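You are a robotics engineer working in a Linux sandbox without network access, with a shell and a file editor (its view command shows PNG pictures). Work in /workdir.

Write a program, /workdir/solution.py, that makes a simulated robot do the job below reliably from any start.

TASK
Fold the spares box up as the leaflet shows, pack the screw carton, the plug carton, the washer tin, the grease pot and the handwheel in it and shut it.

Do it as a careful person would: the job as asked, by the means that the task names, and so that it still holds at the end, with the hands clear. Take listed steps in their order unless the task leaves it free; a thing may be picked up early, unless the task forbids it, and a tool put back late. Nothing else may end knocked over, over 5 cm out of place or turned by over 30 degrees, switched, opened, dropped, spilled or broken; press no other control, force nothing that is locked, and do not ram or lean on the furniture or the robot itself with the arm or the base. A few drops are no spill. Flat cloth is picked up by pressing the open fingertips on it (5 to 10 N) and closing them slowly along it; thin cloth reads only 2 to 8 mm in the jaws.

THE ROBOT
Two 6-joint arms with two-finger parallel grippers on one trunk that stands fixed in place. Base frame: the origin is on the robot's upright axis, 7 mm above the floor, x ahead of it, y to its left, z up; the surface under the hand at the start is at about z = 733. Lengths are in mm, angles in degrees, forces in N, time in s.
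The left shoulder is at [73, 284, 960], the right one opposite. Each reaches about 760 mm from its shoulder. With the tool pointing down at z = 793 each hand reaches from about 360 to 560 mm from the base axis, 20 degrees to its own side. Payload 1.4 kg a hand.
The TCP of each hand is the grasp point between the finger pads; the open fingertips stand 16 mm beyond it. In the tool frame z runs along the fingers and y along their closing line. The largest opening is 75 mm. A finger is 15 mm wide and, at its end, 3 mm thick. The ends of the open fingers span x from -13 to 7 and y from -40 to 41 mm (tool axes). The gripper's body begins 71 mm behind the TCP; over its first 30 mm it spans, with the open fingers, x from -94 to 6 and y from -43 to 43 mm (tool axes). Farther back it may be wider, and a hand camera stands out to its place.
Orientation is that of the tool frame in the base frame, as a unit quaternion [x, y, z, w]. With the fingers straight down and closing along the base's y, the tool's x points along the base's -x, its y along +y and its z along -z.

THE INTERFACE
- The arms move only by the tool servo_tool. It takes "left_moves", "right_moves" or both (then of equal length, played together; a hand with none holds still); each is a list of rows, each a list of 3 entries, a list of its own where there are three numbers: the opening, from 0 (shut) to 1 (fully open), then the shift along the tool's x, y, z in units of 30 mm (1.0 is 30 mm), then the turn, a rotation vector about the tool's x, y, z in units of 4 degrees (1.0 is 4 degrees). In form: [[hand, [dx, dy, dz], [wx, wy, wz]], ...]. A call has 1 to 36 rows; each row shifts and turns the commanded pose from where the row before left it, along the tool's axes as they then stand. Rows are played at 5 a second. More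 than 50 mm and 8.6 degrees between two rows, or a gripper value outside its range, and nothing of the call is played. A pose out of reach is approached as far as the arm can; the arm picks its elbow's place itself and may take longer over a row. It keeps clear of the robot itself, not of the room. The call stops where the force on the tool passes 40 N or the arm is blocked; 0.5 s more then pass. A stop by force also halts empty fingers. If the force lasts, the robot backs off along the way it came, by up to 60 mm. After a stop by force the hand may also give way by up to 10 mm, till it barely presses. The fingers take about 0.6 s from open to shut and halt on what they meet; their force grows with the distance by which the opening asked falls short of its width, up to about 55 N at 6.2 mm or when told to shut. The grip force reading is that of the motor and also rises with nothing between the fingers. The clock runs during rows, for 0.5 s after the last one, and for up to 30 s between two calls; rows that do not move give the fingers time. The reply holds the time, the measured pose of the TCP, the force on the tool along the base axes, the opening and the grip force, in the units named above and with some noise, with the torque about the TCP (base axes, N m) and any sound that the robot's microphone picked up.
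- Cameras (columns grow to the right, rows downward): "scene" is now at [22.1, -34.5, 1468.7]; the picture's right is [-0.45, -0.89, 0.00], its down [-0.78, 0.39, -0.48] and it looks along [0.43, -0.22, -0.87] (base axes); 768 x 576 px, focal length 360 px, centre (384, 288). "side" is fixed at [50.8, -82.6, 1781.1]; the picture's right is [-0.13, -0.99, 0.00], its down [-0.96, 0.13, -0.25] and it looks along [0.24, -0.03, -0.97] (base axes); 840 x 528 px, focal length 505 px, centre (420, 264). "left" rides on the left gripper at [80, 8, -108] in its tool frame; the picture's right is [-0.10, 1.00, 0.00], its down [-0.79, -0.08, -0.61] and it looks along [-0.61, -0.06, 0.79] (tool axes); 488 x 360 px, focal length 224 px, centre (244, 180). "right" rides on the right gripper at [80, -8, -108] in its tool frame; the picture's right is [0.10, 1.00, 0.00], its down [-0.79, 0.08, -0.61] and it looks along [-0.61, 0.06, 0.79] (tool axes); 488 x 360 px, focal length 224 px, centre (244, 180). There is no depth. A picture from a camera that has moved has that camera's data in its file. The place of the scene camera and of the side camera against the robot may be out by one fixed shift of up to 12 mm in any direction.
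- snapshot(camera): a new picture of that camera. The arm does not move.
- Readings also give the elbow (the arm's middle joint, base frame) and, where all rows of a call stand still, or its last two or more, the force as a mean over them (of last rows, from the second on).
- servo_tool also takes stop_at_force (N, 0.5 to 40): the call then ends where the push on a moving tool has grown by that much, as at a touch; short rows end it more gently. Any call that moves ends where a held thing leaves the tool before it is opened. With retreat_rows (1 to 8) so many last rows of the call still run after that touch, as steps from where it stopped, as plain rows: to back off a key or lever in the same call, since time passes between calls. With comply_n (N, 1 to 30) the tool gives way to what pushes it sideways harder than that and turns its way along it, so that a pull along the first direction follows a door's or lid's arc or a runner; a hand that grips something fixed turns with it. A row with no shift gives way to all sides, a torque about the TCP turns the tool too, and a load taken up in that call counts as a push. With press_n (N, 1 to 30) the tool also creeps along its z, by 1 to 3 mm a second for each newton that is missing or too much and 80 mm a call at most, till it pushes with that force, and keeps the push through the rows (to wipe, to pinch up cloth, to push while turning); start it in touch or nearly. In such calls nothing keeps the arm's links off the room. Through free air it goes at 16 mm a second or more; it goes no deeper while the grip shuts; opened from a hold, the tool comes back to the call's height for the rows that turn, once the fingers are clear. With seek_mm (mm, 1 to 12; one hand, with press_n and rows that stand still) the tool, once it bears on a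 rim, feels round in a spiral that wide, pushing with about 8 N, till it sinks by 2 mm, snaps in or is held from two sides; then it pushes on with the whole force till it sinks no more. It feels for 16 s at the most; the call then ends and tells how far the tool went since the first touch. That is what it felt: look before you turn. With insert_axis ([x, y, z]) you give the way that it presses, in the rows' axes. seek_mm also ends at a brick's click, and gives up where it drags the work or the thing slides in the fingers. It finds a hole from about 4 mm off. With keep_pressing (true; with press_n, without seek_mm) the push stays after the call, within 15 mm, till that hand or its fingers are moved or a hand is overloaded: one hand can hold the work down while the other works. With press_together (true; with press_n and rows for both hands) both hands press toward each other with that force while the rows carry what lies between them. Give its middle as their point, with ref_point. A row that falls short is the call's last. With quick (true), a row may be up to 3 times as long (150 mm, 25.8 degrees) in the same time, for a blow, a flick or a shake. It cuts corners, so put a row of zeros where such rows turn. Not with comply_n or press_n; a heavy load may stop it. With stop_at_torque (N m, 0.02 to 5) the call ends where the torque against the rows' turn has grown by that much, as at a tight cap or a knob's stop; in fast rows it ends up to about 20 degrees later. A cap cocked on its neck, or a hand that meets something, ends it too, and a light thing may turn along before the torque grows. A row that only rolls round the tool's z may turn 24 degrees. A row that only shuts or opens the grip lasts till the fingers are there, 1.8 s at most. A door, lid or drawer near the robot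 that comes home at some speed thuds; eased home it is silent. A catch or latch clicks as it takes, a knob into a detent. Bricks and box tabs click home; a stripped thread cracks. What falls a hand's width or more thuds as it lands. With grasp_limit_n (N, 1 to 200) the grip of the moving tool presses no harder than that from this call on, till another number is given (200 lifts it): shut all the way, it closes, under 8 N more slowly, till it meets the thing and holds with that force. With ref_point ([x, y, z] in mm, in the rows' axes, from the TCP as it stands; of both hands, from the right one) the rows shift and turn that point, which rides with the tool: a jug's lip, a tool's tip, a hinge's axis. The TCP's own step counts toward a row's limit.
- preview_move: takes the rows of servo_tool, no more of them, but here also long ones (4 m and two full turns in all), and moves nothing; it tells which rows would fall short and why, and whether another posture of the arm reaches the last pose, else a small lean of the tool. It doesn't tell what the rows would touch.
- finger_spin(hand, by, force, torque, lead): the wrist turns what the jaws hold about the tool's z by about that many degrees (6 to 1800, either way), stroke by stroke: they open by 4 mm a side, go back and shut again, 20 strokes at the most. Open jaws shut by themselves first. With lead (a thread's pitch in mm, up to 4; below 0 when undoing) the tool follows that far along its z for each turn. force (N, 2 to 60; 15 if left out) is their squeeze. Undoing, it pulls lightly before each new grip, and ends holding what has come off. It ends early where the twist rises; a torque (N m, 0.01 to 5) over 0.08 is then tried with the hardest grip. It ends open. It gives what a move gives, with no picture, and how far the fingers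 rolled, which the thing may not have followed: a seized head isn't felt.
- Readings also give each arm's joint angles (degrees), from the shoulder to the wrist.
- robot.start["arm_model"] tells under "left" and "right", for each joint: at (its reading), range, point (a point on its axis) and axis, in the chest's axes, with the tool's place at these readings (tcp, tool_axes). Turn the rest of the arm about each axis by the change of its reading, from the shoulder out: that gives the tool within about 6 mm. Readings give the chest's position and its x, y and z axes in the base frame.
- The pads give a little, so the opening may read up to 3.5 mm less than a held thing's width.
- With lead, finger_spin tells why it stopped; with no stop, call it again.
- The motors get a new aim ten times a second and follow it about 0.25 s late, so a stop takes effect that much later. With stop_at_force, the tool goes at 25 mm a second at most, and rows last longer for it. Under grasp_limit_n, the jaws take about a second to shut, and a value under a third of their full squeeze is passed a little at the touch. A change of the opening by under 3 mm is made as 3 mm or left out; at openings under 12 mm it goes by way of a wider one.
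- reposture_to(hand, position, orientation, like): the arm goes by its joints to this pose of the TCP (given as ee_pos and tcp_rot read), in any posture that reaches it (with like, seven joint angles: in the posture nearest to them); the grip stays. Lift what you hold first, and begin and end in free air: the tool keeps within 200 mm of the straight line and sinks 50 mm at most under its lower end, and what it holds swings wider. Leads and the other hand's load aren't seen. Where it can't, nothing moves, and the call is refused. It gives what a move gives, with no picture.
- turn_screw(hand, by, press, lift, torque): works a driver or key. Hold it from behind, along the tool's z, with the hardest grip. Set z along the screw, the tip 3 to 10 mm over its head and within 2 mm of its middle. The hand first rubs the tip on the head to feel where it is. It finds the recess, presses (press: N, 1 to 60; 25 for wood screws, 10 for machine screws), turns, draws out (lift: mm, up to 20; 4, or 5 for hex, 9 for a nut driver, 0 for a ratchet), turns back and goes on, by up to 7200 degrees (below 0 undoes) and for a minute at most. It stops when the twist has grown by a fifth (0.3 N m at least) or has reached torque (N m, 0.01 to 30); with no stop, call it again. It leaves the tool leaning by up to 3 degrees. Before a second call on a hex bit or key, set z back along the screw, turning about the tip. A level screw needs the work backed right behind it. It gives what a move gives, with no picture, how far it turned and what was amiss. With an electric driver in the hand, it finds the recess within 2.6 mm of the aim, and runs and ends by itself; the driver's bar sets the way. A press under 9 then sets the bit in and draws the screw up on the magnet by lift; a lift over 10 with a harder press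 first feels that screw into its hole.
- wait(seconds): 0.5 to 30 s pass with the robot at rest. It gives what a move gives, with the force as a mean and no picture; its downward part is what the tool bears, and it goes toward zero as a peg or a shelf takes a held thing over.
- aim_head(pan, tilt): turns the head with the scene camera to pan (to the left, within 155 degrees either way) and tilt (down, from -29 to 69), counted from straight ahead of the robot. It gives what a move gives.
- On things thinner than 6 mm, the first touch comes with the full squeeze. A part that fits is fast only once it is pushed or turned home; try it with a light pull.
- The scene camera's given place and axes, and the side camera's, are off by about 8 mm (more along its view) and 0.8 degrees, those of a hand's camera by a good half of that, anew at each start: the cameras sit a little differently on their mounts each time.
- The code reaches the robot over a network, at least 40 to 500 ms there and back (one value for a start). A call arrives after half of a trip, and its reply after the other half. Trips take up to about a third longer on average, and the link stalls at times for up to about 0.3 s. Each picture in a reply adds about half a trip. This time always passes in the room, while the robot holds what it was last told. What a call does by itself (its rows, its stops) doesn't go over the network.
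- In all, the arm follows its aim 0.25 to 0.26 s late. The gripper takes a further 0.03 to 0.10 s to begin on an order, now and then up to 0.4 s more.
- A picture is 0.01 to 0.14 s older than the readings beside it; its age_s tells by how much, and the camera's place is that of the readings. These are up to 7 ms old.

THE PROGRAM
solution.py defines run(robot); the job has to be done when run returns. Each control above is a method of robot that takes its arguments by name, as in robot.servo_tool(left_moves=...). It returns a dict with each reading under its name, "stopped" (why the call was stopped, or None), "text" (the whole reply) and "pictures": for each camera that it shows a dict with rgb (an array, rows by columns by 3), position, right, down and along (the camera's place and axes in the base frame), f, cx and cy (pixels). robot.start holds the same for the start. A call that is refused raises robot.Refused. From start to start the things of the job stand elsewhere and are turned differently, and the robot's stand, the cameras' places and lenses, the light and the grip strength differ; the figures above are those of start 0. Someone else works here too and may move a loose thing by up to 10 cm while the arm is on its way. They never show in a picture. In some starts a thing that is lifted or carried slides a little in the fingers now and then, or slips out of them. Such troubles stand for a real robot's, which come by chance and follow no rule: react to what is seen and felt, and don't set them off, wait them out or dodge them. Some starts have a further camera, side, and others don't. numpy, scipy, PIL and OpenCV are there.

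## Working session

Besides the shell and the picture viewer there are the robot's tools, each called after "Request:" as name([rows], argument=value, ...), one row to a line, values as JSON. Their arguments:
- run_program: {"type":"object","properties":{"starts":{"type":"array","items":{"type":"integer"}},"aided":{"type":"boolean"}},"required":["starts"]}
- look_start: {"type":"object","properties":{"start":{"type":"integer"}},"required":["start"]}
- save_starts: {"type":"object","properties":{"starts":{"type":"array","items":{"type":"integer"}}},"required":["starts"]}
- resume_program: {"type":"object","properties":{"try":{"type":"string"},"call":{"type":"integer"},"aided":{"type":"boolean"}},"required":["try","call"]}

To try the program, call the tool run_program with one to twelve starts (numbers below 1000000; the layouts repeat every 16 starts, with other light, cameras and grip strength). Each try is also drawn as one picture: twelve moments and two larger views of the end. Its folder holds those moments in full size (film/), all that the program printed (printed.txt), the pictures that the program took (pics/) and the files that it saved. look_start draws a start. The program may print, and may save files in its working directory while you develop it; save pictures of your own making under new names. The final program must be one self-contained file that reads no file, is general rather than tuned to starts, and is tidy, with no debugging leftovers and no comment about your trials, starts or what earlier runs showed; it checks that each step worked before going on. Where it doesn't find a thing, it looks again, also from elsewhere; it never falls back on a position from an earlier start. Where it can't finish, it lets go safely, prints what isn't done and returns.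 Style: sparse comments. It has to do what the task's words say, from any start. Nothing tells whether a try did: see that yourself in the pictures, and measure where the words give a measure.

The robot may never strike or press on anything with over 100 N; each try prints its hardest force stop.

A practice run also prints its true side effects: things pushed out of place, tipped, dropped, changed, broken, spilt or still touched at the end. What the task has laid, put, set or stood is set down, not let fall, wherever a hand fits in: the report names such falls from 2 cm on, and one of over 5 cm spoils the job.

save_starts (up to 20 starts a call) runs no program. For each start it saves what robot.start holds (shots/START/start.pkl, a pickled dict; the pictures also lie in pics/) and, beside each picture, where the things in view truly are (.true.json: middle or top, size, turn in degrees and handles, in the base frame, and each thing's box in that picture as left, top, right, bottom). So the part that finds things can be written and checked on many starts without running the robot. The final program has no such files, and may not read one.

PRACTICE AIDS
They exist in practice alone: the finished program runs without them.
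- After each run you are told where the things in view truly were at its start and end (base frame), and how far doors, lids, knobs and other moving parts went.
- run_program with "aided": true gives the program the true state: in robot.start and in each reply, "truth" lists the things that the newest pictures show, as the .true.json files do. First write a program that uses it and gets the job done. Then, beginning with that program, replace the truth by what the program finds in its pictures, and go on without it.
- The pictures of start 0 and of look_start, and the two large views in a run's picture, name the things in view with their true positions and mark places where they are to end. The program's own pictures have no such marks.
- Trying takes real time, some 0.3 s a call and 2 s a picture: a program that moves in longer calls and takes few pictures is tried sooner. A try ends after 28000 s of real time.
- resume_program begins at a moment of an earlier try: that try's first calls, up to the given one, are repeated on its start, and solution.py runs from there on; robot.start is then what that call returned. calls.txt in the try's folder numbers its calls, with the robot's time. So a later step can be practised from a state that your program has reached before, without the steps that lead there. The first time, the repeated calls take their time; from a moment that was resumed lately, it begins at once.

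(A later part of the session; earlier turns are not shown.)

```bash
cd /workdir/src; cat c_rig.py
```

```text
# ---------------------------------------------------------------- moving the arms

LAG = np.array([0.28, 0.68, 0.5, 0.45, 0.45, 0.43])
BACKLASH = np.array([0.15, 0.03, 0.02, 0.02, 0.06, 0.05])
STIFFNESS = np.array([80, 80, 80, 10, 10, 10]) * 1e3
FLEX = np.array([0.4, 0.45, 0.05])
HOME = np.array([0.0, -8.0, 118.0, 70.0, 90.0, 0.0])
RADII = arm_balls("left", HOME[None], 0)[1]
BULK = [22, 24, 28, 30, 31, 32, 35, 36, 37, 38]


class Step:
    """A waypoint: the tool's point `at` comes to p, turned as R, and pushes there with the force `push`."""

    def __init__(self, p, R, width, at=TIP, push=0 * Z, speed=60.0, hold=0):
        self.p, self.R, self.width, self.at, self.push, self.speed, self.hold = p, R, width, at, push, speed, hold

    def but(self, **changes):
        return Step(**{**vars(self), **changes})


class Option:
    """One way for a hand to do something, given by its key steps."""

    def __init__(self, hand, steps, cost=0.0, way=None):
        self.hand, self.steps, self.cost, self.way = hand, steps, cost, way
        self.merit, self.balls = -np.inf, None


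class Build:
    """How an arm differs from its drawing: in its joints' zeros and play, at its shoulder and at its tool."""

    def __init__(self, hand, errors):
        zeros, play, shift, tilt, self.tool = np.split(errors, (6, 12, 15, 17))
        shoulder = np.array([60.0, 300.0 * SIDE[hand], 960.0])
        self.hand, self.offsets, self.tilt = hand, zeros + play, turned([*tilt, 0])
        self.shift = shift + shoulder - self.tilt @ shoulder

    def angles(self, q):
        return q + self.offsets + sag(self.hand, q + self.offsets)

    def pose(self, q):
        p, R = frames(self.hand, self.angles(q))[2:]
        return (p + R @ self.tool) @ self.tilt.T + self.shift, self.tilt @ R

    def joints(self, p, R):
        R = self.tilt.T @ R
        q = ik(self.hand, (p - self.shift) @ self.tilt - R @ self.tool, R)
        return q - self.offsets - sag(self.hand, q)

    def balls(self, q, width):
        centres, radii = arm_balls(self.hand, self.angles(q), width, self.tool)
        return centres @ self.tilt.T + self.shift, radii


class Arm:
    """One arm: its readings and what it has been told."""

    def __init__(self, name, reply):
        self.name = name
        self.build, self.doubt = Build(name, np.zeros(20)), 30.0
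        self.read(reply)
        self.width = self.opening
        self.rebase()

    def read(self, reply):
        self.q = ik(self.name, np.array(reply[self.name + "_ee_pos"]), Rot.from_quat(reply[self.name + "_tcp_rot"]).as_matrix())
        self.opening = reply[self.name + "_opening"]
        self.force = np.array(reply.get(self.name + "_mean force", reply[self.name + "_ft_force"]))

    def rebase(self):
        self.aim, self.told = self.q, self.q
        self.push, self.lead = np.zeros(3), np.zeros(6)

    def posture(self):
        return self.q - BACKLASH * self.lead / LAG

    def pose(self, q=None, at=0 * Z):
        p, R = self.build.pose(self.posture() if q is None else q)
        return p + R @ at, R

    def reached(self, step):
        """Where a step's point truly is: under a push the hand also bends in a way that isn't read."""
        p, R = self.pose(at=step.at)
        return p - R @ (FLEX * (step.push @ R))

    def joints(self, p, R):
        return self.build.joints(p, R)

    def strain(self, q, at, push):
        """How far the soft joints must be told beyond q to push with this force."""
        points, axes, p, R = frames(self.name, q + self.build.offsets)
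        levers = np.cross(axes, (p + np.einsum("...ij,...j", R, at))[..., None, :] - points)
        return np.degrees(np.einsum("...ij,...j", levers, push) / STIFFNESS)

    def rows(self, steps):
        """The joint angles to be told, the opening and the push, for each fifth of a second."""
        rows = []
        for step in steps:
            p0, R0 = self.pose(self.aim, step.at)
            turn = Rot.from_matrix(R0.T @ step.R).as_rotvec(degrees=True)
            goal = self.joints(step.p - step.R @ step.at, step.R)
            n = 1 + int(max(np.linalg.norm(step.p - p0) * 5 / step.speed, np.linalg.norm(turn) / 5,
                            np.abs(goal - self.aim).max() / 5, np.linalg.norm(step.push - self.push) / 4))
            t = np.arange(1, n + 1) / n
            R = R0 @ turned(np.outer(t, turn))
            aims = self.joints(p0 + np.outer(t, step.p - p0) - R @ step.at, R)
            rows += self.follow(aims, step.width, step.at, self.push + np.outer(t, step.push - self.push))
            rows += rows[-1:] * step.hold
        return rows

    def follow(self, aims, width, at=TIP, pushes=0 * Z):
        rows, pushes = [], np.broadcast_to(pushes, (len(aims), 3))
        for aim, push, strain in zip(aims, pushes, self.strain(aims, at, pushes)):
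            self.lead = np.clip(self.lead + 2.0 * (aim - self.aim), -LAG, LAG)
            self.aim, self.push, self.width = aim, push, width
            rows.append((np.clip(aim + self.lead + strain, Q_LOW, Q_HIGH), width, push))
        return rows


class Rig:
    """Both arms and what stands round them."""

    def __init__(self, robot):
        self.robot = robot
        self.arms = {hand: Arm(hand, robot.start) for hand in HANDS}
        self.box, self.bench, self.walls, self.spares = None, [], [], {}
        self.hold, self.heard = None, ""

    def play(self, rows, **options):
        moves = {hand: [] for hand in rows}
        for row in zip(*rows.values()):
            for parts in range(1, 40):
                p, R = (np.array(part) for part in zip(*(frames(hand, np.linspace(self.arms[hand].told, told, parts + 1))[2:]
                                                         for hand, (told, _, _) in zip(rows, row))))
                shifts = np.einsum("hnji,hnj->hni", R[:, :-1], np.diff(p, axis=1)) / 30
                turns = np.array([Rot.from_matrix(each[:-1].transpose(0, 2, 1) @ each[1:]).as_rotvec(degrees=True) for each in R]) / 4
                if np.linalg.norm(shifts, axis=2).max() < 1.5 and np.linalg.norm(turns, axis=2).max() < 2.1:
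                    break
            for hand, (told, width, _), *own in zip(rows, row, shifts.tolist(), turns.tolist()):
                moves[hand] += [[min(width / OPEN, 1.0), shift, turn] for shift, turn in zip(*own)]
                self.arms[hand].told = told
        for k in range(0, max(map(len, moves.values())), 36):
            reply = self.robot.servo_tool(**{hand + "_moves": own[k:k + 36] for hand, own in moves.items()}, **options)
            self.heard += reply["text"]
            for arm in self.arms.values():
                arm.read(reply)
            trouble = reply["stopped"] or [reply[key] for key in reply if "out of reach" in key]
            if trouble:
                for hand in rows:
                    self.arms[hand].rebase()
                if "left the tool" in trouble:
                    return self.play({hand: own[-1:] * 3 for hand, own in rows.items()}, **options)
                raise Failed(f"the arms were stopped: {trouble}")

    def move(self, hand, steps, grip=None):
        """A hand that holds the box down meanwhile leans against this one's push."""
        rows = {hand: self.arms[hand].rows(steps)}
        if self.hold and steps:
            holder, step = self.arms[self.hold.hand], self.hold.steps[-1]
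            pushes = step.push - np.array([push for _, _, push in rows[hand]]) * (0.6, 0.6, 0)
            rows[holder.name] = holder.follow(np.tile(holder.aim, (len(pushes), 1)), step.width, step.at, pushes)
        self.play(rows, **({"grasp_limit_n": grip} if grip else {}))

    def room(self, hand, aims, told, widths, touching=(), box=None):
        """The room that is left in each posture beyond what is needed, and its balls, as told and as they truly lie.

        The fingers' ends may touch the things that are named."""
        arm, box = self.arms[hand], box or self.box
        true, radii = arm.build.balls(aims, widths)
        balls = arm_balls(hand, told, widths)[0]
        room = 4 * (np.minimum(np.minimum(aims, told) - Q_LOW, Q_HIGH - np.maximum(aims, told)).min(1) - 2)
        every = self.bench + (box.blocks() if box else []) + [spare.block() for spare in self.spares.values()]
        others = (self.bench * ("bench" not in touching) + (box.blocks(touching) if box else [])
                  + [spare.block() for name, spare in self.spares.items() if name not in touching])
        for centres, part, blocks, needed, weight in (
                (balls, slice(-11), TRUNK, 6, 1), (true, slice(None), self.walls, 12 + arm.doubt, 1),
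                (true, slice(PADS, -11), every, 5 + arm.doubt, 1.5), (true, slice(PADS), others, 1 + arm.doubt, 3)):
            live = room > -25
            gaps = block_gaps(centres[live, part], radii[part], blocks)
            room[live] = np.minimum(room[live], weight * (gaps.min(1) - needed))
        return room, np.stack([balls, true], 1)

    def apart(self, hand, balls):
        """The room to spare between postures of one arm and the other arm as it stands."""
        other = self.arms[OTHER[hand]]
        told, true = arm_balls(other.name, other.told[None], other.width)[0], other.build.balls(other.q[None], other.width)[0]
        return arm_gaps(balls, np.stack([told, true], 1)[None])[:, 0]

    def rate(self, options, touching=(), box=None, alone=True):
        """Those of the options, each of as many steps, that can be carried out: the best first."""
        rated = []
        for hand, arm in self.arms.items():
            own = [option for option in options if option.hand == hand]
            if not own:
                continue
            p, R, width, at, push = (np.array([[getattr(step, key) for step in option.steps] for option in own])
                                     for key in ("p", "R", "width", "at", "push"))
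            aims = arm.joints(p - np.einsum("...ij,...j", R, at), R)
            kept = np.flatnonzero(((aims > Q_LOW) & (aims < Q_HIGH)).all((1, 2)) & (np.ptp(aims, axis=1).max(1) < 130))
            aims, width, at, push = aims[kept], width[kept], at[kept], push[kept]
            told = aims + arm.strain(aims, at, push)
            room, balls = self.room(hand, aims.reshape(-1, 6), told.reshape(-1, 6), width.ravel(), touching, box)
            for k, least, own_balls in zip(kept, room.reshape(width.shape).min(1), balls.reshape(width.shape + balls.shape[1:])):
                if least > -2 and not alone:
                    least = min(least, self.apart(hand, own_balls).min())
                if least > -2:
                    own[k].merit, own[k].balls = merit(least) - own[k].cost, own_balls
                    rated.append(own[k])
        return sorted(rated, key=lambda option: -option.merit)

    def choose(self, options, touching=(), box=None, alone=True):
        rated = self.rate(options, touching, box, alone)
        if not rated:
            raise Failed("no hand can get there")
        return rated[0]

    def pair(self, works, holds):
        """The best of the rated options for a hand that works and one that holds against it, and their merit."""
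        best, top = None, -np.inf
        for hand in HANDS:
            own = [option for option in holds if option.hand != hand][:600]
            if not own:
                continue
            merits, spots, balls = map(np.array, zip(*((hold.merit, hold.steps[1].p, hold.balls[1:3]) for hold in own)))
            for work in [option for option in works if option.hand == hand][:30]:
                hardest = max(work.steps, key=lambda step: np.hypot(*step.push[:2]))
                totals = work.merit + merits - np.abs(np.cross(spots - hardest.p, hardest.push)[:, 2]) / 70
                left = np.flatnonzero(totals > top)
                bounds = totals[left] + merit(arm_gaps(work.balls, balls[left], BULK).min(0))
                for bound, k in sorted(zip(bounds, left), reverse=True):
                    if bound <= top:
                        break
                    total = totals[k] + merit(arm_gaps(work.balls, balls[k:k + 1]).min())
                    if total > top:
                        best, top = (work, own[k]), total
        if best is None:
            raise Failed("the two hands cannot get there together")
        return *best, top

    def route(self, hand, goal, width):
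        """Joint angles along a free way to the goal, or None."""
        arm = self.arms[hand]

        def room(aims):
            left, balls = self.room(hand, aims, aims, max(width, arm.opening))
            return np.minimum(left - 8, self.apart(hand, balls))

        def line(a, b):
            far = np.linalg.norm(arm.pose(a)[0] - arm.pose(b)[0])
            return np.linspace(a, b, 2 + int(max(np.abs(b - a).max() / 3.5, far / 14)))[1:]

        ends = np.array([arm.aim, goal])
        p, R = arm.pose(ends)
        rng = np.random.default_rng(0)
        nodes = [ends, HOME[None]] + [arm.joints(p + Z * up, R) for up in (30, 70, 130)]
        nodes += [arm.joints(p + rng.normal((0, 0, 60), 50), R) for _ in range(15)]
        nodes += [rng.dirichlet((1, 1, 0.5), 60) @ np.vstack([ends, HOME]) + rng.normal(0, 14, (60, 6))]
        nodes = np.vstack(nodes)
        free = room(nodes)
        keep = np.r_[True, True, free[2:] > 0]
        nodes, slack = nodes[keep], np.minimum(free[keep] - 2, 0)
        cost = np.linalg.norm((nodes[:, None] - nodes) * (1, 1, 1, 0.6, 0.6, 0.3), axis=2) + 8
        checked = set()
        for _ in range(250):
            before = dijkstra(cost, indices=1, return_predecessors=True)[1]
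            if before[0] < 0:
                break
            way = [0]
            while way[-1] != 1:
                way.append(before[way[-1]])
            for a, b in zip(way, way[1:]):
                aims = line(nodes[a], nodes[b])
                k = np.arange(1, len(aims) + 1)
                if (a, b) not in checked and (room(aims) < np.minimum(np.minimum(slack[a] + k, slack[b] + len(k) - k), 0)).any():
                    cost[a, b] = cost[b, a] = 0
                    break
                checked.add((a, b))
            else:
                return np.vstack([line(nodes[a], nodes[b])[::-2][::-1] for a, b in zip(way, way[1:])])
        return None

    def go(self, hand, goal, width):
        aims = self.route(hand, goal, width)
        if aims is None:
            raise Failed(f"there is no free way for the {hand} arm")
        self.play({hand: self.arms[hand].follow(aims, width)})

    def travel(self, hand, step):
        self.go(hand, self.arms[hand].joints(step.p - step.R @ step.at, step.R), step.width)

    def park(self, hand):
        aims = np.array([[pan, *HOME[1:]] for pan in (-45, -25, -5)])
        aim = aims[np.argmax(np.minimum(self.room(hand, aims, aims, OPEN)[0], 30))]
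        if np.abs(self.arms[hand].aim - aim).max() > 2:
            self.go(hand, aim, self.arms[hand].width)


def arm_gaps(a, b, part=slice(None)):
    """The room between each posture a of one arm and each series of postures b of the other.

    It is the least of that as they are told, as they lie, and if the first slips to where it is told."""
    flat = b.reshape(-1, *b.shape[2:])
    gaps = [ball_gaps(a[:, i, part], flat[:, k, part], RADII[part]) - needed for i, k, needed in ((0, 0, 10), (1, 1, 12), (0, 1, 8))]
    return np.reshape(gaps, (3, len(a), *b.shape[:2])).min((0, 3))


def merit(room):
    return np.where(room > -2, -25 * np.exp(-room / 14), -np.inf)
```

```bash
cd /workdir/src; cat e_job.py x_practice.py
```

```text
# ---------------------------------------------------------------- folding

TRACE = lambda *a: None
FINGER_END = np.array([(x, y, 0) for x in (6, -7) for y in (2.7, 0)])
FINGER_TAPER = np.array([(x, y, -1) for x in (0.01, -0.66) for y in (0.19, 0)])
ALL_CARD = ("bench", *PANELS)
ATTITUDES = [(leaning(yaw, toward, lean), lean) for lean in (0, 17, 34)
             for toward in range(0, 360 if lean else 1, 45) for yaw in range(0, 360, 45)]


def lowest(R, width=0.0):
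    """The point of the fingertips that touches a level surface first."""
    return TIP - np.clip(10 * R[2], -1, 1) * (5, 2 + width / 2, 0)


def holds(rig, box, spots, force, against=0 * Z):
    options = []
    for hand, spot, (R, lean) in product(HANDS, spots, ATTITUDES):
        down = Step(box.at(*spot, CARD), R, 0, lowest(R), speed=30)
        options.append(Option(hand, [down.but(p=down.p - 70 * R[:, 2]), down, down.but(push=against - force * Z), down.but(push=-force * Z)], lean / 8))
    return rig.rate(options, ["bench"] + [name for name in PANELS if box.pose(name)[1][2, 2] > 0.98], box)


@contextmanager
def holding(rig, work, hold):
    rig.park(work.hand)
    rig.travel(hold.hand, hold.steps[0])
    rig.move(hold.hand, hold.steps[1::2])
    rig.travel(work.hand, work.steps[0])
    rig.hold = hold
    yield
    rig.hold = None
    rig.park(work.hand)
    rig.move(hold.hand, hold.steps[1::-1])


def sprung(angle):
    """Where a crease comes to rest that has been bent this far."""
    return max(0.63 * (angle - 14), 0)


class Hinge:
    """A crease, and steps for an open hand that reaches across it. A positive roll turns it the way the card folds."""

    def __init__(self, box, name, way=(0, 1, 0)):
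        self.origin, self.axes = box.crease(name)
        self.along, self.flip, self.pitch = way

    def out(self, angle):
        return self.axes @ rot(Y, -angle)[:, 0]

    def point(self, angle, radius):
        return self.origin + self.axes[:, 1] * self.along + self.out(angle) * radius - self.out(angle + 90) * CARD / 2

    def polar(self, p):
        x, _, z = (p - self.origin) @ self.axes
        radius = np.hypot(x, z)
        return wrap(np.degrees(np.arctan2(z, x) + CARD / 2 / radius) - 90) + 90, radius

    def step(self, p, roll, width, finger=1, depth=0.0, **more):
        """The pad of the outer (1) or the inner (-1) finger at p, so far from its end."""
        R = self.axes @ rot(Y, -roll) @ rot(X, self.pitch) @ leaning(90 * self.flip)
        up = R.T @ self.out(roll + 90)
        across = finger * np.sign(R[:, 1] @ self.axes[:, 0]) * width / 2
        return Step(p, R, width, TIP + (-5 * np.clip(10 * up[0], -1, 1), across, 0) + depth * up, **more)


def bend(rig, hand, hinge, steps, most, inward=0.0, back=True):
    """Takes a finger round a crease and back, pushing harder while it lags. Returns how far the card was bent."""
    arm, more, peak, done = rig.arms[hand], np.zeros(3), 0.0, []
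    for step in steps:
        aim, radius = hinge.polar(step.p)
        axes = hinge.axes @ rot(Y, -aim)
        for _ in range(5):
            done.append(step.but(push=step.push + axes @ (more - X * inward * max(more[2], 0))))
            rig.move(hand, done[-1:])
            off = (step.p - arm.reached(done[-1])) @ axes
            TRACE(rig, hand, hinge, done[-1], off, more)
            if abs(off[0]) > 14 or off[2] < -20:
                print('slip', round(peak), off, end=' ')
                rig.move(hand, [step.but(p=arm.pose(at=step.at)[0], push=0 * Z)])
                return peak
            peak = max(peak, hinge.polar(arm.reached(done[-1]))[0])
            more = np.clip(more + (0.05, 0.1, 0.25) * off, (-1.5, -3, -most), (1.5 * (not inward), 3, most))
            if off[2] < (2 if step is steps[-1] else 5):
                break
    print(f'peak {peak:.0f} more {more[2]:.1f} n{len(done)}', end=' '); brief(rig, hand, hinge.name, done[-1])
    back = [step for step in done[::-1] if back and hinge.polar(step.p)[0] > sprung(peak)]
    rig.move(hand, [step.but(push=share * step.push, speed=60, hold=0) for step, share in zip(back, np.linspace(0.6, 0, len(back)))])
    return peak


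def lift_steps(hinge, span, force, start, end, lean=None):
    """The outer finger slides along the bench to a panel's edge, leans on it and takes it up by friction."""
    lean = lean or max((2.3 if start < 3 else 1.6) * force, 7)
    edge = hinge.step(hinge.point(0, span), -8, 55, speed=30)
    beside = edge.but(p=edge.p + 9 * hinge.out(0))
    steps = [beside.but(p=beside.p + 35 * Z), beside, beside.but(push=-5 * Z, hold=1), edge.but(push=-lean * hinge.out(0) - 3 * Z, hold=2)]
    for angle in np.linspace(0, end, 2 + int(end / 6))[1:]:
        push = force * min(angle / 14, 1) * hinge.out(angle + 90) - lean * hinge.out(angle)
        steps.append(hinge.step(hinge.point(angle, span), -8, 55, push=push, speed=15))
    return steps


def sweep_steps(hinge, span, force, start, end):
    """The outer finger comes down beside a raised panel and takes it on round its crease."""
    depth = min(span * np.sin(np.radians(start)), 15.0)
    edge = hinge.step(hinge.point(start, span), -8, 55, depth=depth, speed=30)
    beside = edge.but(p=edge.p + 9 * hinge.out(0))
    steps = [beside.but(p=beside.p + (depth + 25) * Z), beside, edge, edge.but(push=-force * np.cos(np.radians(start)) * hinge.out(0))]
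    for angle in np.linspace(start, end, 2 + int((end - start) / 13))[1:]:
        roll, width = np.interp(angle, (start, start + 60), (-8, 4)), np.interp(angle, (40, 90), (55, 32))
        push = force * min(0.2 + (angle - start) / (15 + start / 2), 1) * (1 + angle / 500) * hinge.out(angle + 90)
        push -= force * max(np.cos(np.radians(angle)), 0.2) * hinge.out(angle)
        if angle < 90 + roll:
            steps.append(hinge.step(hinge.point(angle, span), roll, width, depth=depth, push=push, speed=35))
        else:
            steps.append(hinge.step(hinge.point(angle, span - depth), roll, width, push=push * span / (span - depth), speed=35))
    return steps


def plan_sweep(rig, box, name, span, force, alongs, spots):
    options = []
    for way in product(alongs, (1, -1), range(-30, 31, 10)):
        hinge = Hinge(box, name, way)
        steps = lift_steps(hinge, span, force, 0, 20)[:4] + sweep_steps(hinge, span, force, 25, 160)[:2:-3][::-1]
        options += [Option(hand, steps, abs(way[2]) / 6 + abs(way[0]) / 40, way) for hand in HANDS]
    return rig.pair(rig.rate(options, ALL_CARD, box), holds(rig, box, spots, 19, 1.4 * force * box.crease(name)[1][:, 0]))


def turn_up(rig, name, span, force, goal, alongs, spots):
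    eyes = rig.eyes
    work, hold, _ = plan_sweep(rig, rig.box, name, span, force, alongs, spots)
    print('\n', name, work.hand, work.way, round(_), rig.box.axes.T @ (hold.steps[1].p - rig.box.centre), end=': ')
    with holding(rig, work, hold):
        beyond = 14 + goal / 0.63
        eyes.tracker.doubt(3, 1)
        eyes.track("scene", work.hand)
        for _ in range(2):
            hinge, start = Hinge(rig.box, name, work.way), rig.box.angles[name]; hinge.name = name
            end = 21 if start < 3 else 45 if start < 12 else beyond
            steps = (lift_steps if start < 12 else sweep_steps)(hinge, span, force, start, end)
            rig.move(work.hand, steps[:4])
            rest = max(start, sprung(bend(rig, work.hand, hinge, steps[4:], 1.2 * force)))
            beside = hinge.step(hinge.point(rest, span) + 12 * hinge.out(0), -8, 55)
            rig.move(work.hand, [beside, beside.but(p=beside.p + 40 * Z)])
            rest = eyes.gauge(name, work.hand)
            print('rest', round(rest), end=' || ')
            if rest > goal - 7:
                break
            if end > 90:
                beyond = min(end + (goal - rest), 176)
    show(rig)


def ear_steps(box, name, way, end, count=15):
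    """The inner finger takes an ear round while the outer one stays behind the side, which it sets upright in the end."""
    side, (flip, pitch, roll) = PANELS[name][0], way
    hinge, wall, start = Hinge(box.folded({side: 88}), name), Hinge(box, side, (0, flip, pitch)), box.angles[name]
    inward, steps = -wall.out(0), []
    for angle in np.linspace(start, end, count):
        R, onward = wall.step(hinge.origin, np.interp(angle, (40, 120), (roll, 0)), 0).R, hinge.out(angle + 90)
        mirror, depth = np.array([1, np.sign(R[:, 1] @ inward), 1]), np.interp(angle, (-30, 0, 40, 110), (24, 36, 35, 20))
        corners = (FINGER_END + np.multiply.outer((0, depth / -R[2, 2]), FINGER_TAPER)).reshape(-1, 3) * mirror @ R.T * (1, 1, 0)
        ahead = corners @ onward
        jut = np.average(corners, 0, np.exp(ahead / 3))
        jut += onward * (ahead.max() - jut @ onward)
        p = hinge.point(angle, np.interp(angle, (20, 160), (49, 36))) + (22 - depth) * Z
        width = max((p - jut - hinge.origin) @ inward + np.interp(angle, (100, end), (12, 2)), 13)
        steps.append(Step(p, R, width, TIP + mirror * Y * width / 2 + jut @ R, onward * np.interp(angle, (start, 100, end), (0, 1, 0)), 40))
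    beside = steps[0].but(p=steps[0].p - hinge.out(start + 90) * (10 + 0.8 * max(87 - box.angles[side], 0)))
    upright = wall.step(hinge.origin - 20 * hinge.out(0) + 5 * Z, 0, 72, push=3 * inward, speed=30, hold=2)
    clear = upright.but(p=upright.p - 8 * inward, push=0 * Z, hold=0)
    return [beside.but(p=beside.p + 55 * Z), beside, *steps, upright, clear, clear.but(p=clear.p + 45 * Z)]


def plan_ear(rig, box, name, end):
    options, hinge = [], Hinge(box, name)
    for way in product((1, -1), range(-30, 31, 10), (-15, -5)):
        steps = ear_steps(box, name, way, end, 4)
        overhang = max((FINGER_TAPER @ steps[2].R.T @ hinge.out(180)).max(), 0)
        options += [Option(hand, steps, abs(way[1]) / 8 + 5 + way[2] / 3 + 20 * overhang, way) for hand in HANDS]
    return rig.pair(rig.rate(options, (name, PANELS[name][0]), box), holds(rig, box, list(product((-55, 55), (-165, -55, 55, 116))), 16))


def turn_in(rig, name, end=156):
    work, hold, _ = plan_ear(rig, rig.box, name, end)
    print('\n', name, work.hand, work.way, round(work.cost), round(_), end=': ')
    with holding(rig, work, hold):
        rig.eyes.tracker.doubt(3, 1)
        rig.eyes.track("scene", work.hand)
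        steps = ear_steps(rig.box, name, work.way, end); hinge = Hinge(rig.box.folded({PANELS[name][0]: 88}), name); hinge.name = name
        rig.move(work.hand, steps[:3], 20)
        bend(rig, work.hand, hinge, steps[3:-3], 4, 0.7, False)
        rig.move(work.hand, steps[-3:])
        rig.eyes.gauge(name, work.hand)
    show(rig)


def drag(rig, centre, yaw):
    box, goal = rig.box, rig.box.moved(centre, yaw)
    options = []
    for hand, x, y, turn, pitch in product(HANDS, (-40, 20), (-40, 40), range(0, 360, 30), (-20, 0, 20)):
        a, b = (Step(each.at(x, y, CARD), each.axes @ leaning(turn) @ rot(Y, pitch), OPEN, TIP - 5 * np.sign(pitch) * X, speed=30) for each in (box, goal))
        pull = 4.5 * unit(b.p - a.p) - 9 * Z
        options.append(Option(hand, [a.but(p=a.p + 70 * Z), a, a.but(push=-9 * Z), a.but(push=pull), b.but(push=pull), b.but(push=-9 * Z), b, b.but(p=b.p + 70 * Z)], abs(pitch) / 5))
    best = rig.choose(options, ALL_CARD)
    rig.park(OTHER[best.hand])
    rig.travel(best.hand, best.steps[0])
    rig.move(best.hand, best.steps[1:])
    rig.box = goal


def carries(box, goal):
    options = []
    for name, along, flip, pitch in product(("left side", "right side"), (-50, 0, 50), (1, -1), range(-30, 31, 15)):
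        angle = box.angles[name]
        if angle > 70:
            a, b = (hinge.step(hinge.point(angle, 24) + hinge.out(angle + 90) * CARD / 2, angle - 90, 0, speed=35)
                    for hinge in (Hinge(each, name, (along, flip, pitch)) for each in (box, goal)))
            steps = [a.but(p=a.p + 55 * Z, width=36), a.but(width=36), a.but(hold=6), b.but(hold=2), b.but(width=36, hold=3), b.but(p=b.p + 55 * Z, width=36)]
            options += [Option(hand, steps, abs(pitch) / 6 + abs(along) / 30) for hand in HANDS]
    return options


def carry(rig, centre, yaw):
    goal = rig.box.moved(centre, yaw)
    best = rig.choose(carries(rig.box, goal), ALL_CARD)
    rig.park(OTHER[best.hand])
    rig.travel(best.hand, best.steps[0])
    rig.move(best.hand, best.steps[1:], 25)
    rig.box = goal

np.set_printoptions(precision=1, suppress=True, linewidth=200)
import pickle, os


class Spy:
    """Passes calls on, keeps the truth and the numbers of the calls."""
    def __init__(s, robot): s.robot, s.start, s.Refused, s.n, s.T, s.fresh, s.last = robot, robot.start, robot.Refused, 0, {}, {}, None
    def __getattr__(s, name):
        def call(**k):
            s.n += 1; s.last = r = getattr(s.robot, name)(**k)
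            if name == 'snapshot':
                for t in r.get('truth', []): k = t['name'].replace('spares box ', ''); s.T[k] = t; s.fresh[k] = s.n
            for line in r['text'].split('\n'):
                if 'sound' in line.lower() or 'heard' in line.lower(): print(f'[{s.n} {line[:90]}]', end=' ')
            return r
        return call


def save(rig, eyes, tag):
    S = dict(arms=rig.arms, box=rig.box, bench=rig.bench, walls=rig.walls), {k: (s.foot, s.yaw) for k, s in rig.spares.items()}, dict(tracker=eyes.tracker, casts=eyes.casts, mounts=eyes.mounts)
    def flat(o):
        if isinstance(o, dict): return {k: flat(v) for k, v in o.items()}
        if isinstance(o, (Arm, Box, Tracker, Build)): return {'__c': type(o).__name__, **flat(vars(o))}
        return o
    pickle.dump([flat(x) for x in S], open(f'{tag}.pkl', 'wb')); print(f'<{tag}@{rig.robot.n}>')


def begin(robot, state=None):
    if 't' not in robot.start: robot.start = robot.wait(seconds=0.5)
    rig = Rig(Spy(robot)); eyes = rig.eyes = Eyes(rig)
    if state:
        def un(o):
            if not isinstance(o, dict): return o
            d = {k: un(v) for k, v in o.items()}
            if '__c' not in d: return d
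            c = globals()[d.pop('__c')]; x = c.__new__(c); vars(x).update(d); return x
        import base64, zlib
        a, s, e = map(un, pickle.loads(zlib.decompress(base64.b85decode(state)))); vars(rig).update(a); vars(eyes).update(e)
        for k, sp in spares().items():
            if k in s: sp.foot, sp.yaw = s[k]; rig.spares[k] = sp
    else:
        eyes.survey()
        for h in HANDS: eyes.calibrate(h)
        eyes.look_round(); save(rig, eyes, 'cal')
    return rig, eyes


def short(k): return ''.join(w[0] for w in k.split())


def peek(rig, *names, cams=('left', 'right', 'scene')):
    n = rig.robot.n
    for c in cams:
        rig.robot.snapshot(camera=c)
        if names and all(rig.robot.fresh.get(k, 0) > n for k in names): break
    return [rig.robot.T[k]['now'] if rig.robot.fresh.get(k, 0) > n else None for k in names]


def adopt(rig):
    rig.box = rig.box.folded({k: t['now'] for k, t in rig.robot.T.items() if 'now' in t and k in PANELS})


def show(rig, tag=''):
    T, b = rig.robot.T, rig.box; t = T.get('spares box')
    print('SHOW', tag, t and (t['centre'][:2], t['yaw'], t['tilt']), b.centre, round(b.yaw, 1), ' '.join(f"{short(k)}={T[k]['now']:.0f}/{a:.0f}" for k, a in b.angles.items() if k in T and max(abs(T[k]['now']), abs(a)) > 1.5))


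def say(rig, hand, step, tag=''):
    a = rig.arms[hand]; b = rig.box; p, R = a.pose(at=step.at)
    print(tag, hand[0], 'at', (b.axes.T @ (p - b.centre)).round(), 'err', (b.axes.T @ (p - step.p)).round(), 'F', (b.axes.T @ a.force).round(), end=' ')


def run(robot):
    import traceback
    try:
        main(*begin(robot, STATE))
    except Exception as e:
        print('\nERR', repr(e), [f'{f.name}:{f.lineno}' for f in traceback.extract_tb(e.__traceback__)][1:])


DATA = []


def true_gauge(eyes, name, hand):
    rig = eyes.rig; eyes.tracker.doubt(6, 3, {k: 1 for k in list(PANELS)[1:]})
    views = [eyes.view(c) for c in ('scene', OTHER[hand], hand)]; adopt(rig); true = rig.box.angles
    n = [eyes.fit(v) for v in views]
    if n[0] == 0 or n[2] == 0: print('fit', n, end=' ')
    DATA.append((name, true, vars(rig.box), [(v.camera, v.picture, v.cast, vars(eyes.tracker.lens(v))) for v in views], {h: (a.build.angles(a.q), a.opening) for h, a in rig.arms.items()}))
    pickle.dump(DATA, open('gauge.pkl', 'wb'))
    return rig.box.angles[name]


Eyes.gauge = true_gauge


def brief(rig, h, name, step):
    """angle, (radius, along, angle) of the finger, force on the card (radial, along, tangential)"""
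    th, = peek(rig, name, cams=(h, OTHER[h], 'scene')); o, A = rig.box.crease(name); a = rig.arms[h]; d = A.T @ (a.pose(at=step.at)[0] - o)
    t = rig.robot.T['spares box']['tilt']; f = (A @ rot(Y, -(th or 0))).T @ -a.force
    print(th and round(th), f'r{np.hypot(d[0], d[2]):.0f} y{d[1]:.0f} a{np.degrees(np.arctan2(d[2], d[0])):.0f} F{f[0]:.0f},{f[1]:.0f},{f[2]:.0f} H{np.linalg.norm(rig.arms[OTHER[h]].force):.0f}' + (f' tilt{t}' if t else ''), end=' | '); return th


def goto(rig, gap, u, dy):
    m, B, h = rig.bench[0]; c = B @ (m @ B[:, 0] + h[0] - 271 - gap, u, rig.box.centre[2]); yaw = bearing(B[:, 0]) + dy
    for _ in range(3):
        if np.linalg.norm(c - rig.box.centre) < 12 and abs(yaw - rig.box.yaw) < 4: break
        (carry if max(rig.box.angles.values()) > 70 else drag)(rig, c, yaw); rig.eyes.tracker.doubt(15, 8)
        for hand in HANDS: rig.park(hand)
        print('drag', rig.eyes.track('scene'), (rig.box.centre - c)[:2].round(), round(rig.box.yaw - yaw), end=' ')


def tracing(*names):
    global TRACE
    def TRACE(rig, h, hinge, step, off, more):
        if not names: return
        th = peek(rig, *names, cams=(h, OTHER[h], 'scene')); aim = hinge.polar(step.p)[0]; f = (hinge.axes @ rot(Y, -aim)).T @ -rig.arms[h].force
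        print(f'\n{aim:.0f}:', *[t and round(t) for t in th], 'off%.0f,%.0f,%.0f' % tuple(off), f'm{more[2]:.1f}', 'F%.0f,%.0f,%.0f' % tuple(f), end='')
```

```bash
cd /workdir/src; cat d_see.py
```

```text
# ---------------------------------------------------------------- seeing

BENCH_HEIGHT = 740.0
MOUNTS = {"left": ((79.7, 8.1, -108.1), (-0.4974, -0.5472, 1.6015)), "right": ((80.7, -8.3, -107.3), (-0.5342, -0.4841, 1.4144))}
FINGER_OUTLINE = np.array([(9.8, 19, -48), (6, 7.5, -10.5), (6, 2.7, 16), (6, 0, 16), (-7, 0, 16), (-40, -0.3, -34)])


def rim_samples():
    """Points along the edges of each panel, the way out of the panel there, and whether that edge is a cut one."""
    rows = []
    for index, (_, _, _, flat) in enumerate(PANELS.values()):
        for a, b in zip(flat, np.roll(flat, -1, 0)):
            out = unit(np.cross(b - a, Z))
            out *= np.sign(out @ (a - flat.mean(0)))
            for point in np.linspace(a, b, 2 * int(np.linalg.norm(b - a) / 7) + 1)[1::2]:
                cut = all(cv2.pointPolygonTest(np.float32(other[3][:, :2]), tuple((point + out)[:2]), False) < 0 for other in PANELS.values())
                rows.append((index, point, out, cut))
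    return [np.array(column) for column in zip(*rows)]


RIM_PANEL, RIM_POINT, RIM_OUT, RIM_CUT = rim_samples()


def rim(box):
    """The rim's points in the room, with the ways out and the panels' normals."""
    shifts, turns = (np.array(part)[RIM_PANEL] for part in zip(*map(box.pose, PANELS)))
    return shifts + np.einsum("nij,nj->ni", turns, RIM_POINT), np.einsum("nij,nj->ni", turns, RIM_OUT), turns[..., 2]


class Lens:
    def __init__(self, place, axes, f, centre):
        self.place, self.axes, self.f, self.centre = place, axes, f, centre

    def pixels(self, points):
        seen = (points - self.place) @ self.axes
        return np.clip(seen[..., :2] * self.f / np.maximum(seen[..., 2:], 1.0), -2e4, 2e4) + self.centre

    def on_level(self, pixels, z):
        rays = (pixels - self.centre) / self.f @ self.axes.T[:2] + self.axes[:, 2]
        return self.place + rays * (z - self.place[2]) / np.minimum(rays[..., 2:], -0.05)

    def edges(self, points, alongs, outs):
        """The pixels of points on edges, and the edges' normals in the picture."""
        at = self.pixels(points)
        normals = unit(self.pixels(points + alongs) - at)[:, ::-1] * (-1, 1)
        return at, normals * np.sign(((self.pixels(points + outs) - at) * normals).sum(1))[:, None]


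def sample(image, pixels):
    return map_coordinates(image, [pixels[..., 1], pixels[..., 0]], np.float32, order=1)


def across(image, at, normals, offsets):
    return sample(image, at[:, None] + normals[:, None] * np.reshape(offsets, (-1, 1)))


class View:
    """A picture with its colours sorted. The green of the bench tells the camera's colour cast."""

    def __init__(self, camera, picture, q=None, cast=None):
        self.camera, self.picture, self.q, self.mount = camera, picture, q, np.zeros(3)
        self.rgb = cv2.GaussianBlur(np.float32(picture["rgb"]), (0, 0), 0.8)
        r, g, b = np.moveaxis(self.rgb, 2, 0)
        warm, golden = (r - g) / (r + g + 8), (g - b) / (g + b + 8)
        bench = (warm < -0.025) & (golden > 0.02)
        if bench.sum() > (500 if cast is None else 5000):
            cast = np.median([warm[bench], golden[bench]], 1) - (-0.095, 0.04)
        self.cast = cast
        self.warm, self.golden = np.subtract([warm, golden], np.reshape((0.02, 0.06) if cast is None else cast, (2, 1, 1)))
        self.ruddy = r - g
        self.card = (np.abs(self.warm - 0.095) < 0.05) & (np.abs(self.golden - 0.135) < 0.08)
        self.green = (self.warm < -0.045) & (self.golden > -0.04)
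        level = np.median(np.r_[g[self.green | self.card], 90])
        self.pale = (np.abs(self.warm + 0.005) < 0.04) & (g > 1.05 * level)
        self.dark = self.rgb.max(2) < 0.6 * level
        self.kind = np.float32(self.card) - (self.green | self.pale)

    def lens(self, errors):
        """The errors are the camera's turn, that of its focal length in percent, and those of what carries it."""
        picture = self.picture
        if self.camera == "scene":
            place = picture["position"] + errors[4:]
            axes = turned(errors[:3]) @ Rot.from_matrix(np.transpose([picture[key] for key in ("right", "down", "along")])).as_matrix()
        else:
            p, R = Build(self.camera, errors[4:]).pose(self.q)
            place = p + R @ (MOUNTS[self.camera][0] + self.mount)
            axes = R @ turned(errors[:3]) @ Rot.from_rotvec(MOUNTS[self.camera][1]).as_matrix()
        return Lens(place, axes, picture["f"] * (1 + errors[3] / 100), np.array([picture["cx"], picture["cy"]]) - 0.5)

    def cover(self, lens, box):
        mask = np.zeros(self.card.shape, np.uint8)
        for name in PANELS:
            cv2.fillPoly(mask, [np.int32(lens.pixels(box.outline(name)).round())], 1)
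        return mask

    def skyline(self, lens, box):
        """Which of the rim's points lie on the box's outline, with their pixels and normals."""
        points, outs, faces = rim(box)
        alongs = np.cross(outs, faces)
        aside = np.cross(alongs, points - lens.place)
        aside *= np.sign((aside * outs).sum(1))[:, None]
        lift = np.sign((aside * faces).sum(1))[:, None] * CARD / 2
        at, normals = lens.edges(points + lift * faces, alongs, unit(aside))
        free = across(self.cover(lens, box), at, normals, (2, 5, 8)).max(1) == 0
        free &= (at > 3).all(1) & (at < 2 * lens.centre - 3).all(1)
        return free, at[free], normals[free]

    def card_edges(self, at, normals, reach):
        """How far along each normal the card ends; nan where it doesn't."""
        offsets = np.arange(-reach - 3, reach + 3.1, 0.5)
        kind, ruddy = (across(image, at, normals, offsets) for image in (self.kind, self.ruddy))
        drop = ruddy[:, 4:-8] - ruddy[:, 8:-4]
        score = drop * (kind[:, :-12] > 0.5) * (kind[:, 12:] < -0.5) * (1 - 0.5 * np.abs(offsets[6:-6]) / reach)
        rows, k = np.arange(len(at)), score[:, 1:-1].argmax(1) + 1
        before, peak, after = drop[rows, k - 1], drop[rows, k], drop[rows, k + 1]
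        found = (score[rows, k] > 3) & (peak >= np.maximum(before, after))
        return np.where(found, offsets[k + 6] + 0.25 * (before - after) / np.minimum(before - 2 * peak + after, -1e-6), np.nan)


def mount_error(view):
    """How far a hand's camera sits from its nominal place, from the outline of the open fingers."""
    corners = FINGER_OUTLINE + Y * OPEN / 2
    points, alongs = [], []
    for side, (a, b, count) in product((1, -1), zip(corners, corners[1:], (12, 8, 3, 3, 12))):
        points += list(np.linspace(a, b, count + 2)[1:-1] * (1, side, 1))
        alongs += [unit(b - a) * (side, 1, side)] * count
    points, picture = np.array(points), view.picture
    place, turn = MOUNTS[view.camera]
    lens = Lens(place, Rot.from_rotvec(turn).as_matrix(), picture["f"], np.array([picture["cx"], picture["cy"]]) - 0.5)
    normals = unit(lens.pixels(points + alongs) - lens.pixels(points))[:, ::-1] * (-1, 1)
    slopes = np.gradient(view.rgb[..., :2].max(2))[::-1]

    def contrast(pixels):
        return sum(sample(slope, pixels) * normals[:, k] for k, slope in enumerate(slopes))

    shifts = np.array(list(product(np.arange(-16.5, 17, 1.5), repeat=3)))
    shift = shifts[np.tanh(contrast(lens.pixels(points - shifts[:, None])) / 4).mean(1).argmax()]
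    for reach in (4, 2.5, 2):
        tried = lens.pixels(points - shift) + np.multiply.outer(np.arange(-reach, reach + 0.1, 0.25), normals)
        edges = tried[contrast(tried).argmax(0), np.arange(len(points))]
        shift = least_squares(lambda s: ((lens.pixels(points - s) - edges) * normals).sum(1), shift, loss="soft_l1", f_scale=0.4).x
    return shift


class Tracker:
    """A Kalman filter over the box's place and angles and the errors of the cameras and arms."""

    PARTS = {"place": np.r_[0:4], "angles": np.r_[4:19], "scene": np.r_[19:26], "left": np.r_[26:50], "right": np.r_[50:74]}
    PLAY = np.array([0.1, 0.15, 0.2, 0.4, 0.3, 0.3])
    HAND = np.r_[0.5, 0.5, 0.5, 1, 0.6, 1.5, 1.5, 5, 1.5, 5, PLAY, 12, 6, 6, 0.8, 0.8, 2, 2, 2]

    def __init__(self, box):
        self.state = np.zeros(74)
        self.spread = np.diag(np.r_[12, 12, 8, 2, 0, np.full(14, 0.4), 0.6, 0.6, 0.6, 1, 6, 6, 8, self.HAND, self.HAND] ** 2)
        self.postures = dict.fromkeys(HANDS, 0.0)
        self.box = box

    @staticmethod
    def box_of(state):
        return Box(state[:3], state[3], zip(PANELS, state[4:19]))

    @property
    def box(self):
        return self.box_of(self.state)

    @box.setter
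    def box(self, box):
        self.state[:19] = [*box.centre, box.yaw, *box.angles.values()]

    def lens(self, view):
        return view.lens(self.state[self.PARTS[view.camera]])

    def build(self, hand):
        return Build(hand, self.state[self.PARTS[hand][4:]])

    def doubt(self, shift=0.0, turn=0.0, angles=()):
        more = np.r_[shift, shift, 0, turn, [dict(angles).get(name, 0) for name in PANELS]]
        self.spread[:19, :19] += np.diag(more ** 2)

    def loosen(self, hand, q):
        """What is known of the joints' play fades as the arm moves."""
        kept = np.exp(-np.linalg.norm(q - self.postures[hand]) / 60)
        play = self.PARTS[hand][10:16]
        self.state[play] *= kept
        self.spread[play] *= kept
        self.spread[:, play] *= kept
        self.spread[play, play] += (1 - kept ** 2) * self.PLAY ** 2
        self.postures[hand] = q

    def update(self, view):
        """Fits the box's outline to a picture. Returns how many points of it agree."""
        def outline(state):
            return view.lens(state[self.PARTS[view.camera]]).pixels(rim(self.box_of(state))[0])

        if view.camera in HANDS:
            self.loosen(view.camera, view.q)
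        state, first = self.state, outline(self.state)
        slopes = np.zeros((*first.shape, len(state)))
        for k in np.r_[0:19, self.PARTS[view.camera]]:
            slopes[..., k] = (outline(state + 0.05 * np.eye(len(state))[k]) - first) / 0.05
        for reach in (45, 30, 20, 13, 8, 5, 3, 2):
            lens, box = view.lens(state[self.PARTS[view.camera]]), self.box_of(state)
            free, at, normals = view.skyline(lens, box)
            J = np.einsum("ni,nik->nk", normals, slopes[free])
            unsure = 3 * np.sqrt(np.einsum("nk,nk->n", J @ self.spread, J)) + 4
            if reach > 1.5 * unsure.max(initial=4):
                continue
            off = view.card_edges(at, normals, reach)
            misfit = off + J @ (state - self.state)
            found = np.abs(misfit) < 1.5 * unsure
            J, misfit, left = J[found], misfit[found], off[found]
            for _ in range(6):
                noise = (0.5 + reach / 8) ** 2 * (1 + (4 * left / reach) ** 2) ** (1 if reach > 5 else 2)
                gain = np.linalg.solve(J @ self.spread @ J.T + np.diag(noise), J @ self.spread).T
                left = misfit - J @ gain @ misfit
            state = self.state + gain @ misfit
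        agreeing = int((np.abs(left) < 0.8).sum())
        if agreeing < max(10, 0.6 * len(left)):
            return 0
        self.state, self.spread = state, self.spread - gain @ J @ self.spread
        self.spread = (self.spread + self.spread.T) / 2
        return agreeing


class Plan:
    """A picture redrawn from above, as if all of it lay at one height."""

    def __init__(self, view, lens, middle, size, step, yaw=0.0):
        ticks = np.arange(-size / 2, size / 2 + step / 2, step)
        self.view, self.step = view, step
        self.points = middle + ticks[:, None, None] * heading(yaw + 90) + ticks[:, None] * heading(yaw)
        self.pixels = np.float32(lens.pixels(self.points))

    def of(self, image):
        return cv2.remap(np.float32(image), self.pixels, None, cv2.INTER_LINEAR)

    def stencil(self, polygons, reach):
        n = int(reach / self.step)
        fine = np.zeros((8 * n + 4,) * 2, np.float32)
        for polygon in polygons:
            cv2.fillPoly(fine, [np.int32(polygon[:, :2] * 4 / self.step + 4 * n + 2)], 1)
        return cv2.resize(fine, (2 * n + 1,) * 2, interpolation=cv2.INTER_AREA)

    def best(self, scores):
        k = np.unravel_index(scores.argmax(), scores.shape)
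        return scores[k], self.points[k]


def slid(image, stencil):
    return cv2.filter2D(image, -1, stencil, borderType=cv2.BORDER_CONSTANT)


def find_blank(view, z):
    """A tracker for the flat blank, or None."""
    plan = Plan(view, view.lens(np.zeros(7)), np.array([400, 0, z]), 1200, 4)
    card, other = plan.of(view.card), plan.of(view.kind < 0)
    found = []
    for yaw in range(0, 360, 3):
        shape = plan.stencil([Box(0 * Z, yaw).outline(name) for name in PANELS], 400)
        border = cv2.dilate(shape, np.ones((9, 9))) - shape
        found.append((*plan.best(slid(card, shape - 2 * border) - 3 * slid(other, shape)), yaw))
    trackers = [Tracker(Box(centre, wrap(yaw))) for _, centre, yaw in sorted(found, key=lambda each: -each[0])[:6]]
    counts = [tracker.update(view) for tracker in trackers]
    return trackers[np.argmax(counts)] if max(counts) > 60 else None


def find_room(view, lens, z):
    """The bench, and the walls and the leaflet that stand at it, as blocks."""
    plan = Plan(view, lens, np.array([300, 0, z]), 1600, 3)
    green = cv2.morphologyEx(np.uint8(plan.of(view.green & (view.rgb[..., 1] > 35)) > 0.5), cv2.MORPH_OPEN, np.ones((5, 5)))
    border = plan.points[green > cv2.erode(green, np.ones((3, 3)))]

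    def bounds(yaw):
        points = border @ rot(Z, yaw)
        low, high = np.percentile(points, (1.5, 98.5), axis=0)
        return (np.minimum(np.abs(points - low), np.abs(points - high))[:, :2] < 4).sum(), low, high

    yaw = max(np.arange(-20, 70, 0.5), key=lambda yaw: bounds(yaw)[0])
    axes, (_, low, high) = rot(Z, yaw), bounds(yaw)
    along = np.arange(low[1] + 80, high[1], 3.0)
    strip = np.stack(np.broadcast_arrays(high[0] - np.array([[95], [102], [109]]), along, z), -1) @ axes.T
    bare = np.cumsum(sample(np.float32(view.green) + 0.7 * (view.kind >= 0), lens.pixels(strip)).mean(0))
    edge = along[30 + np.argmax(2 * bare[30:-60] - bare[:-90] - bare[90:] - np.arange(len(bare) - 90) / 20)]
    return [block(0 * Z, axes, low - 40 * Z, high + 300 * Y)], [
        block(0 * Z, axes, (high[0], -2e3, 0), (2e3, 2e3, 2e3)), block(0 * Z, axes, (-500, low[1], 0), (2e3, -2e3, 2e3)),
        block(axes @ (high[0] - 121, edge, z), axes @ rot(Y, 22.2), 0 * Z, (50, 420, 319))]


class Spare:
    """A thing to be packed. It shows its colour between two depths below its top, and may have a mark in the middle."""

    def __init__(self, size, depths, colour, mark=None):
        self.size, self.depths, self.colour, self.mark = np.array(size, float), depths, colour, mark
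        self.round = size[0] == size[1]
        self.foot, self.yaw = None, 0.0

    def block(self):
        half = self.size * (0.45 if self.round else 0.5)
        return block(self.foot, rot(Z, self.yaw), half * (-1, -1, 0), (*half[:2], self.size[2]))

    def outline(self, yaw):
        if self.round:
            return np.array([heading(deg) for deg in range(0, 360, 20)]) * self.size[0] / 2
        return np.array([(-1, -1, 0), (1, -1, 0), (1, 1, 0), (-1, 1, 0)]) * self.size / 2 @ rot(Z, yaw).T

    def find(self, view, lens, near, size, walls=()):
        """Looks for it on a square round a point of what it stands on. Returns its foot and yaw, or None."""
        top = near + self.size[2] * Z
        for size, step, turn in ((size, 2, 15), (24, 1, 2)):
            plan = Plan(view, lens, top, size + 110, step)
            own = cv2.morphologyEx(plan.of(self.colour(view)), cv2.MORPH_CLOSE, np.ones((9 // step | 1,) * 2))
            weight = np.float32((np.abs(plan.points - top).max(2) < size / 2) & (block_gaps(plan.points, 10, walls) > 0))
            if self.mark:
                weight *= np.minimum(8 * cv2.blur(plan.of(self.mark(view)), (16 // step + 1,) * 2), 1)
            found = []
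            for yaw in (0,) if self.round else range(0, 180, turn):
                rims = lens.on_level(lens.pixels(np.vstack([top + self.outline(yaw) - depth * Z for depth in self.depths])), top[2])
                shape = plan.stencil([cv2.convexHull(np.float32(rims - top)[:, :2].copy())[:, 0]], 70)
                ring = cv2.dilate(shape, np.ones((12 // step + 1,) * 2)) - shape
                found.append((*plan.best(weight * slid(own, shape / shape.sum() - ring / ring.sum())), yaw))
            score, top, yaw = max(found, key=lambda each: each[0])
        self.score = score
        return (top - self.size[2] * Z, yaw) if score > 0.45 else None


def spares():
    return {
        "screw carton": Spare((68, 44, 22), (0, 22), lambda view: view.golden < -0.1),
        "plug carton": Spare((54, 40, 22), (0, 22), lambda view: (view.golden > 0.3) & (view.warm < 0.25)),
        "washer tin": Spare((46, 46, 20), (0, 0), lambda view: view.pale),
        "grease pot": Spare((40, 40, 24), (0, 8), lambda view: view.warm > 0.25),
        "handwheel": Spare((46, 46, 24), (12, 24), lambda view: view.dark, lambda view: view.golden > 0.17),
    }


class Eyes:
    """Keeps the rig's knowledge of the box, the spares and its own arms up to date."""

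    def __init__(self, rig):
        self.rig, self.tracker = rig, None
        self.casts, self.mounts = {}, {hand: [] for hand in HANDS}

    def view(self, camera):
        reply = self.rig.robot.wait(seconds=0.5)
        view = View(camera, self.rig.robot.snapshot(camera=camera)["pictures"][camera], cast=self.casts.get(camera))
        self.casts[camera] = view.cast
        if camera in HANDS:
            arm, mounts = self.rig.arms[camera], self.mounts[camera]
            arm.read(reply)
            if len(mounts) < 7 and arm.opening > OPEN - 1:
                mounts.append(mount_error(view))
            view.q, view.mount = arm.posture(), np.median(mounts, 0)
        return view

    def fit(self, view):
        self.tracker.box = self.rig.box
        agreeing = self.tracker.update(view)
        self.rig.box = self.tracker.box
        for hand, arm in self.rig.arms.items():
            arm.build = self.tracker.build(hand)
        return agreeing

    def track(self, *cameras):
        return sum(self.fit(self.view(camera)) for camera in cameras)

    def survey(self):
        rig = self.rig
        for pan, tilt in ((-5, 62), (15, 66), (-25, 55)):
            rig.robot.aim_head(pan=pan, tilt=tilt)
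            view = self.view("scene")
            rig.bench, rig.walls = find_room(view, view.lens(np.zeros(7)), BENCH_HEIGHT)
            for hand in HANDS:
                rig.park(hand)
            self.tracker = find_blank(self.view("scene"), BENCH_HEIGHT)
            if self.tracker:
                rig.box = self.tracker.box
                return self.look_round()
        raise Failed("the flat box is not to be seen")

    def look_round(self):
        rig, view = self.rig, self.view("scene")
        self.fit(view)
        lens, z = self.tracker.lens(view), rig.box.centre[2]
        rig.bench, rig.walls = find_room(view, lens, z)
        for name, spare in spares().items():
            found = spare.find(view, lens, np.array([480, -80, z]), 760, rig.walls)
            if found:
                spare.foot, spare.yaw = found
                rig.spares[name] = spare

    def lookouts(self, hands, targets, count=150):
        """Free postures from which a hand's camera sees one of these points."""
        rng, options = np.random.default_rng(0), []
        for hand, target, _ in product(hands, targets, range(count)):
            R = leaning(*rng.uniform(0, (360, 360, 38)))
            sight = R @ (-0.45, 0, 0.89)
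            if sight[2] < -0.65:
                options.append(Option(hand, [Step(target - sight * rng.uniform(230, 330), R, OPEN, np.array(MOUNTS[hand][0]))]))
        return [option for option in self.rig.rate(options, alone=False) if option.merit > -10]

    def calibrate(self, hand):
        rig, arm = self.rig, self.rig.arms[hand]
        targets = [rig.box.at(x, y, 0) for x, y in ((-90, -120), (90, -120), (100, 100), (0, -100))]
        steps = [option.steps[0] for option in self.lookouts([hand], targets)]
        goals = np.array([arm.joints(step.p - step.R @ step.at, step.R) for step in steps]).reshape(-1, 6)
        visited, good = [], 0
        while good < 6:
            if len(visited) >= min(len(goals), 14):
                raise Failed(f"the {hand} camera does not find the box")
            novelty = np.linalg.norm(goals[:, None] - visited, axis=2).min(1) if visited else -np.abs(goals - goals.mean(0)).sum(1)
            visited.append(goals[novelty.argmax()])
            with suppress(Failed):
                rig.go(hand, visited[-1], OPEN)
                good += self.track(hand) > 25
        rig.park(hand)
        arm.doubt = 0.0
```

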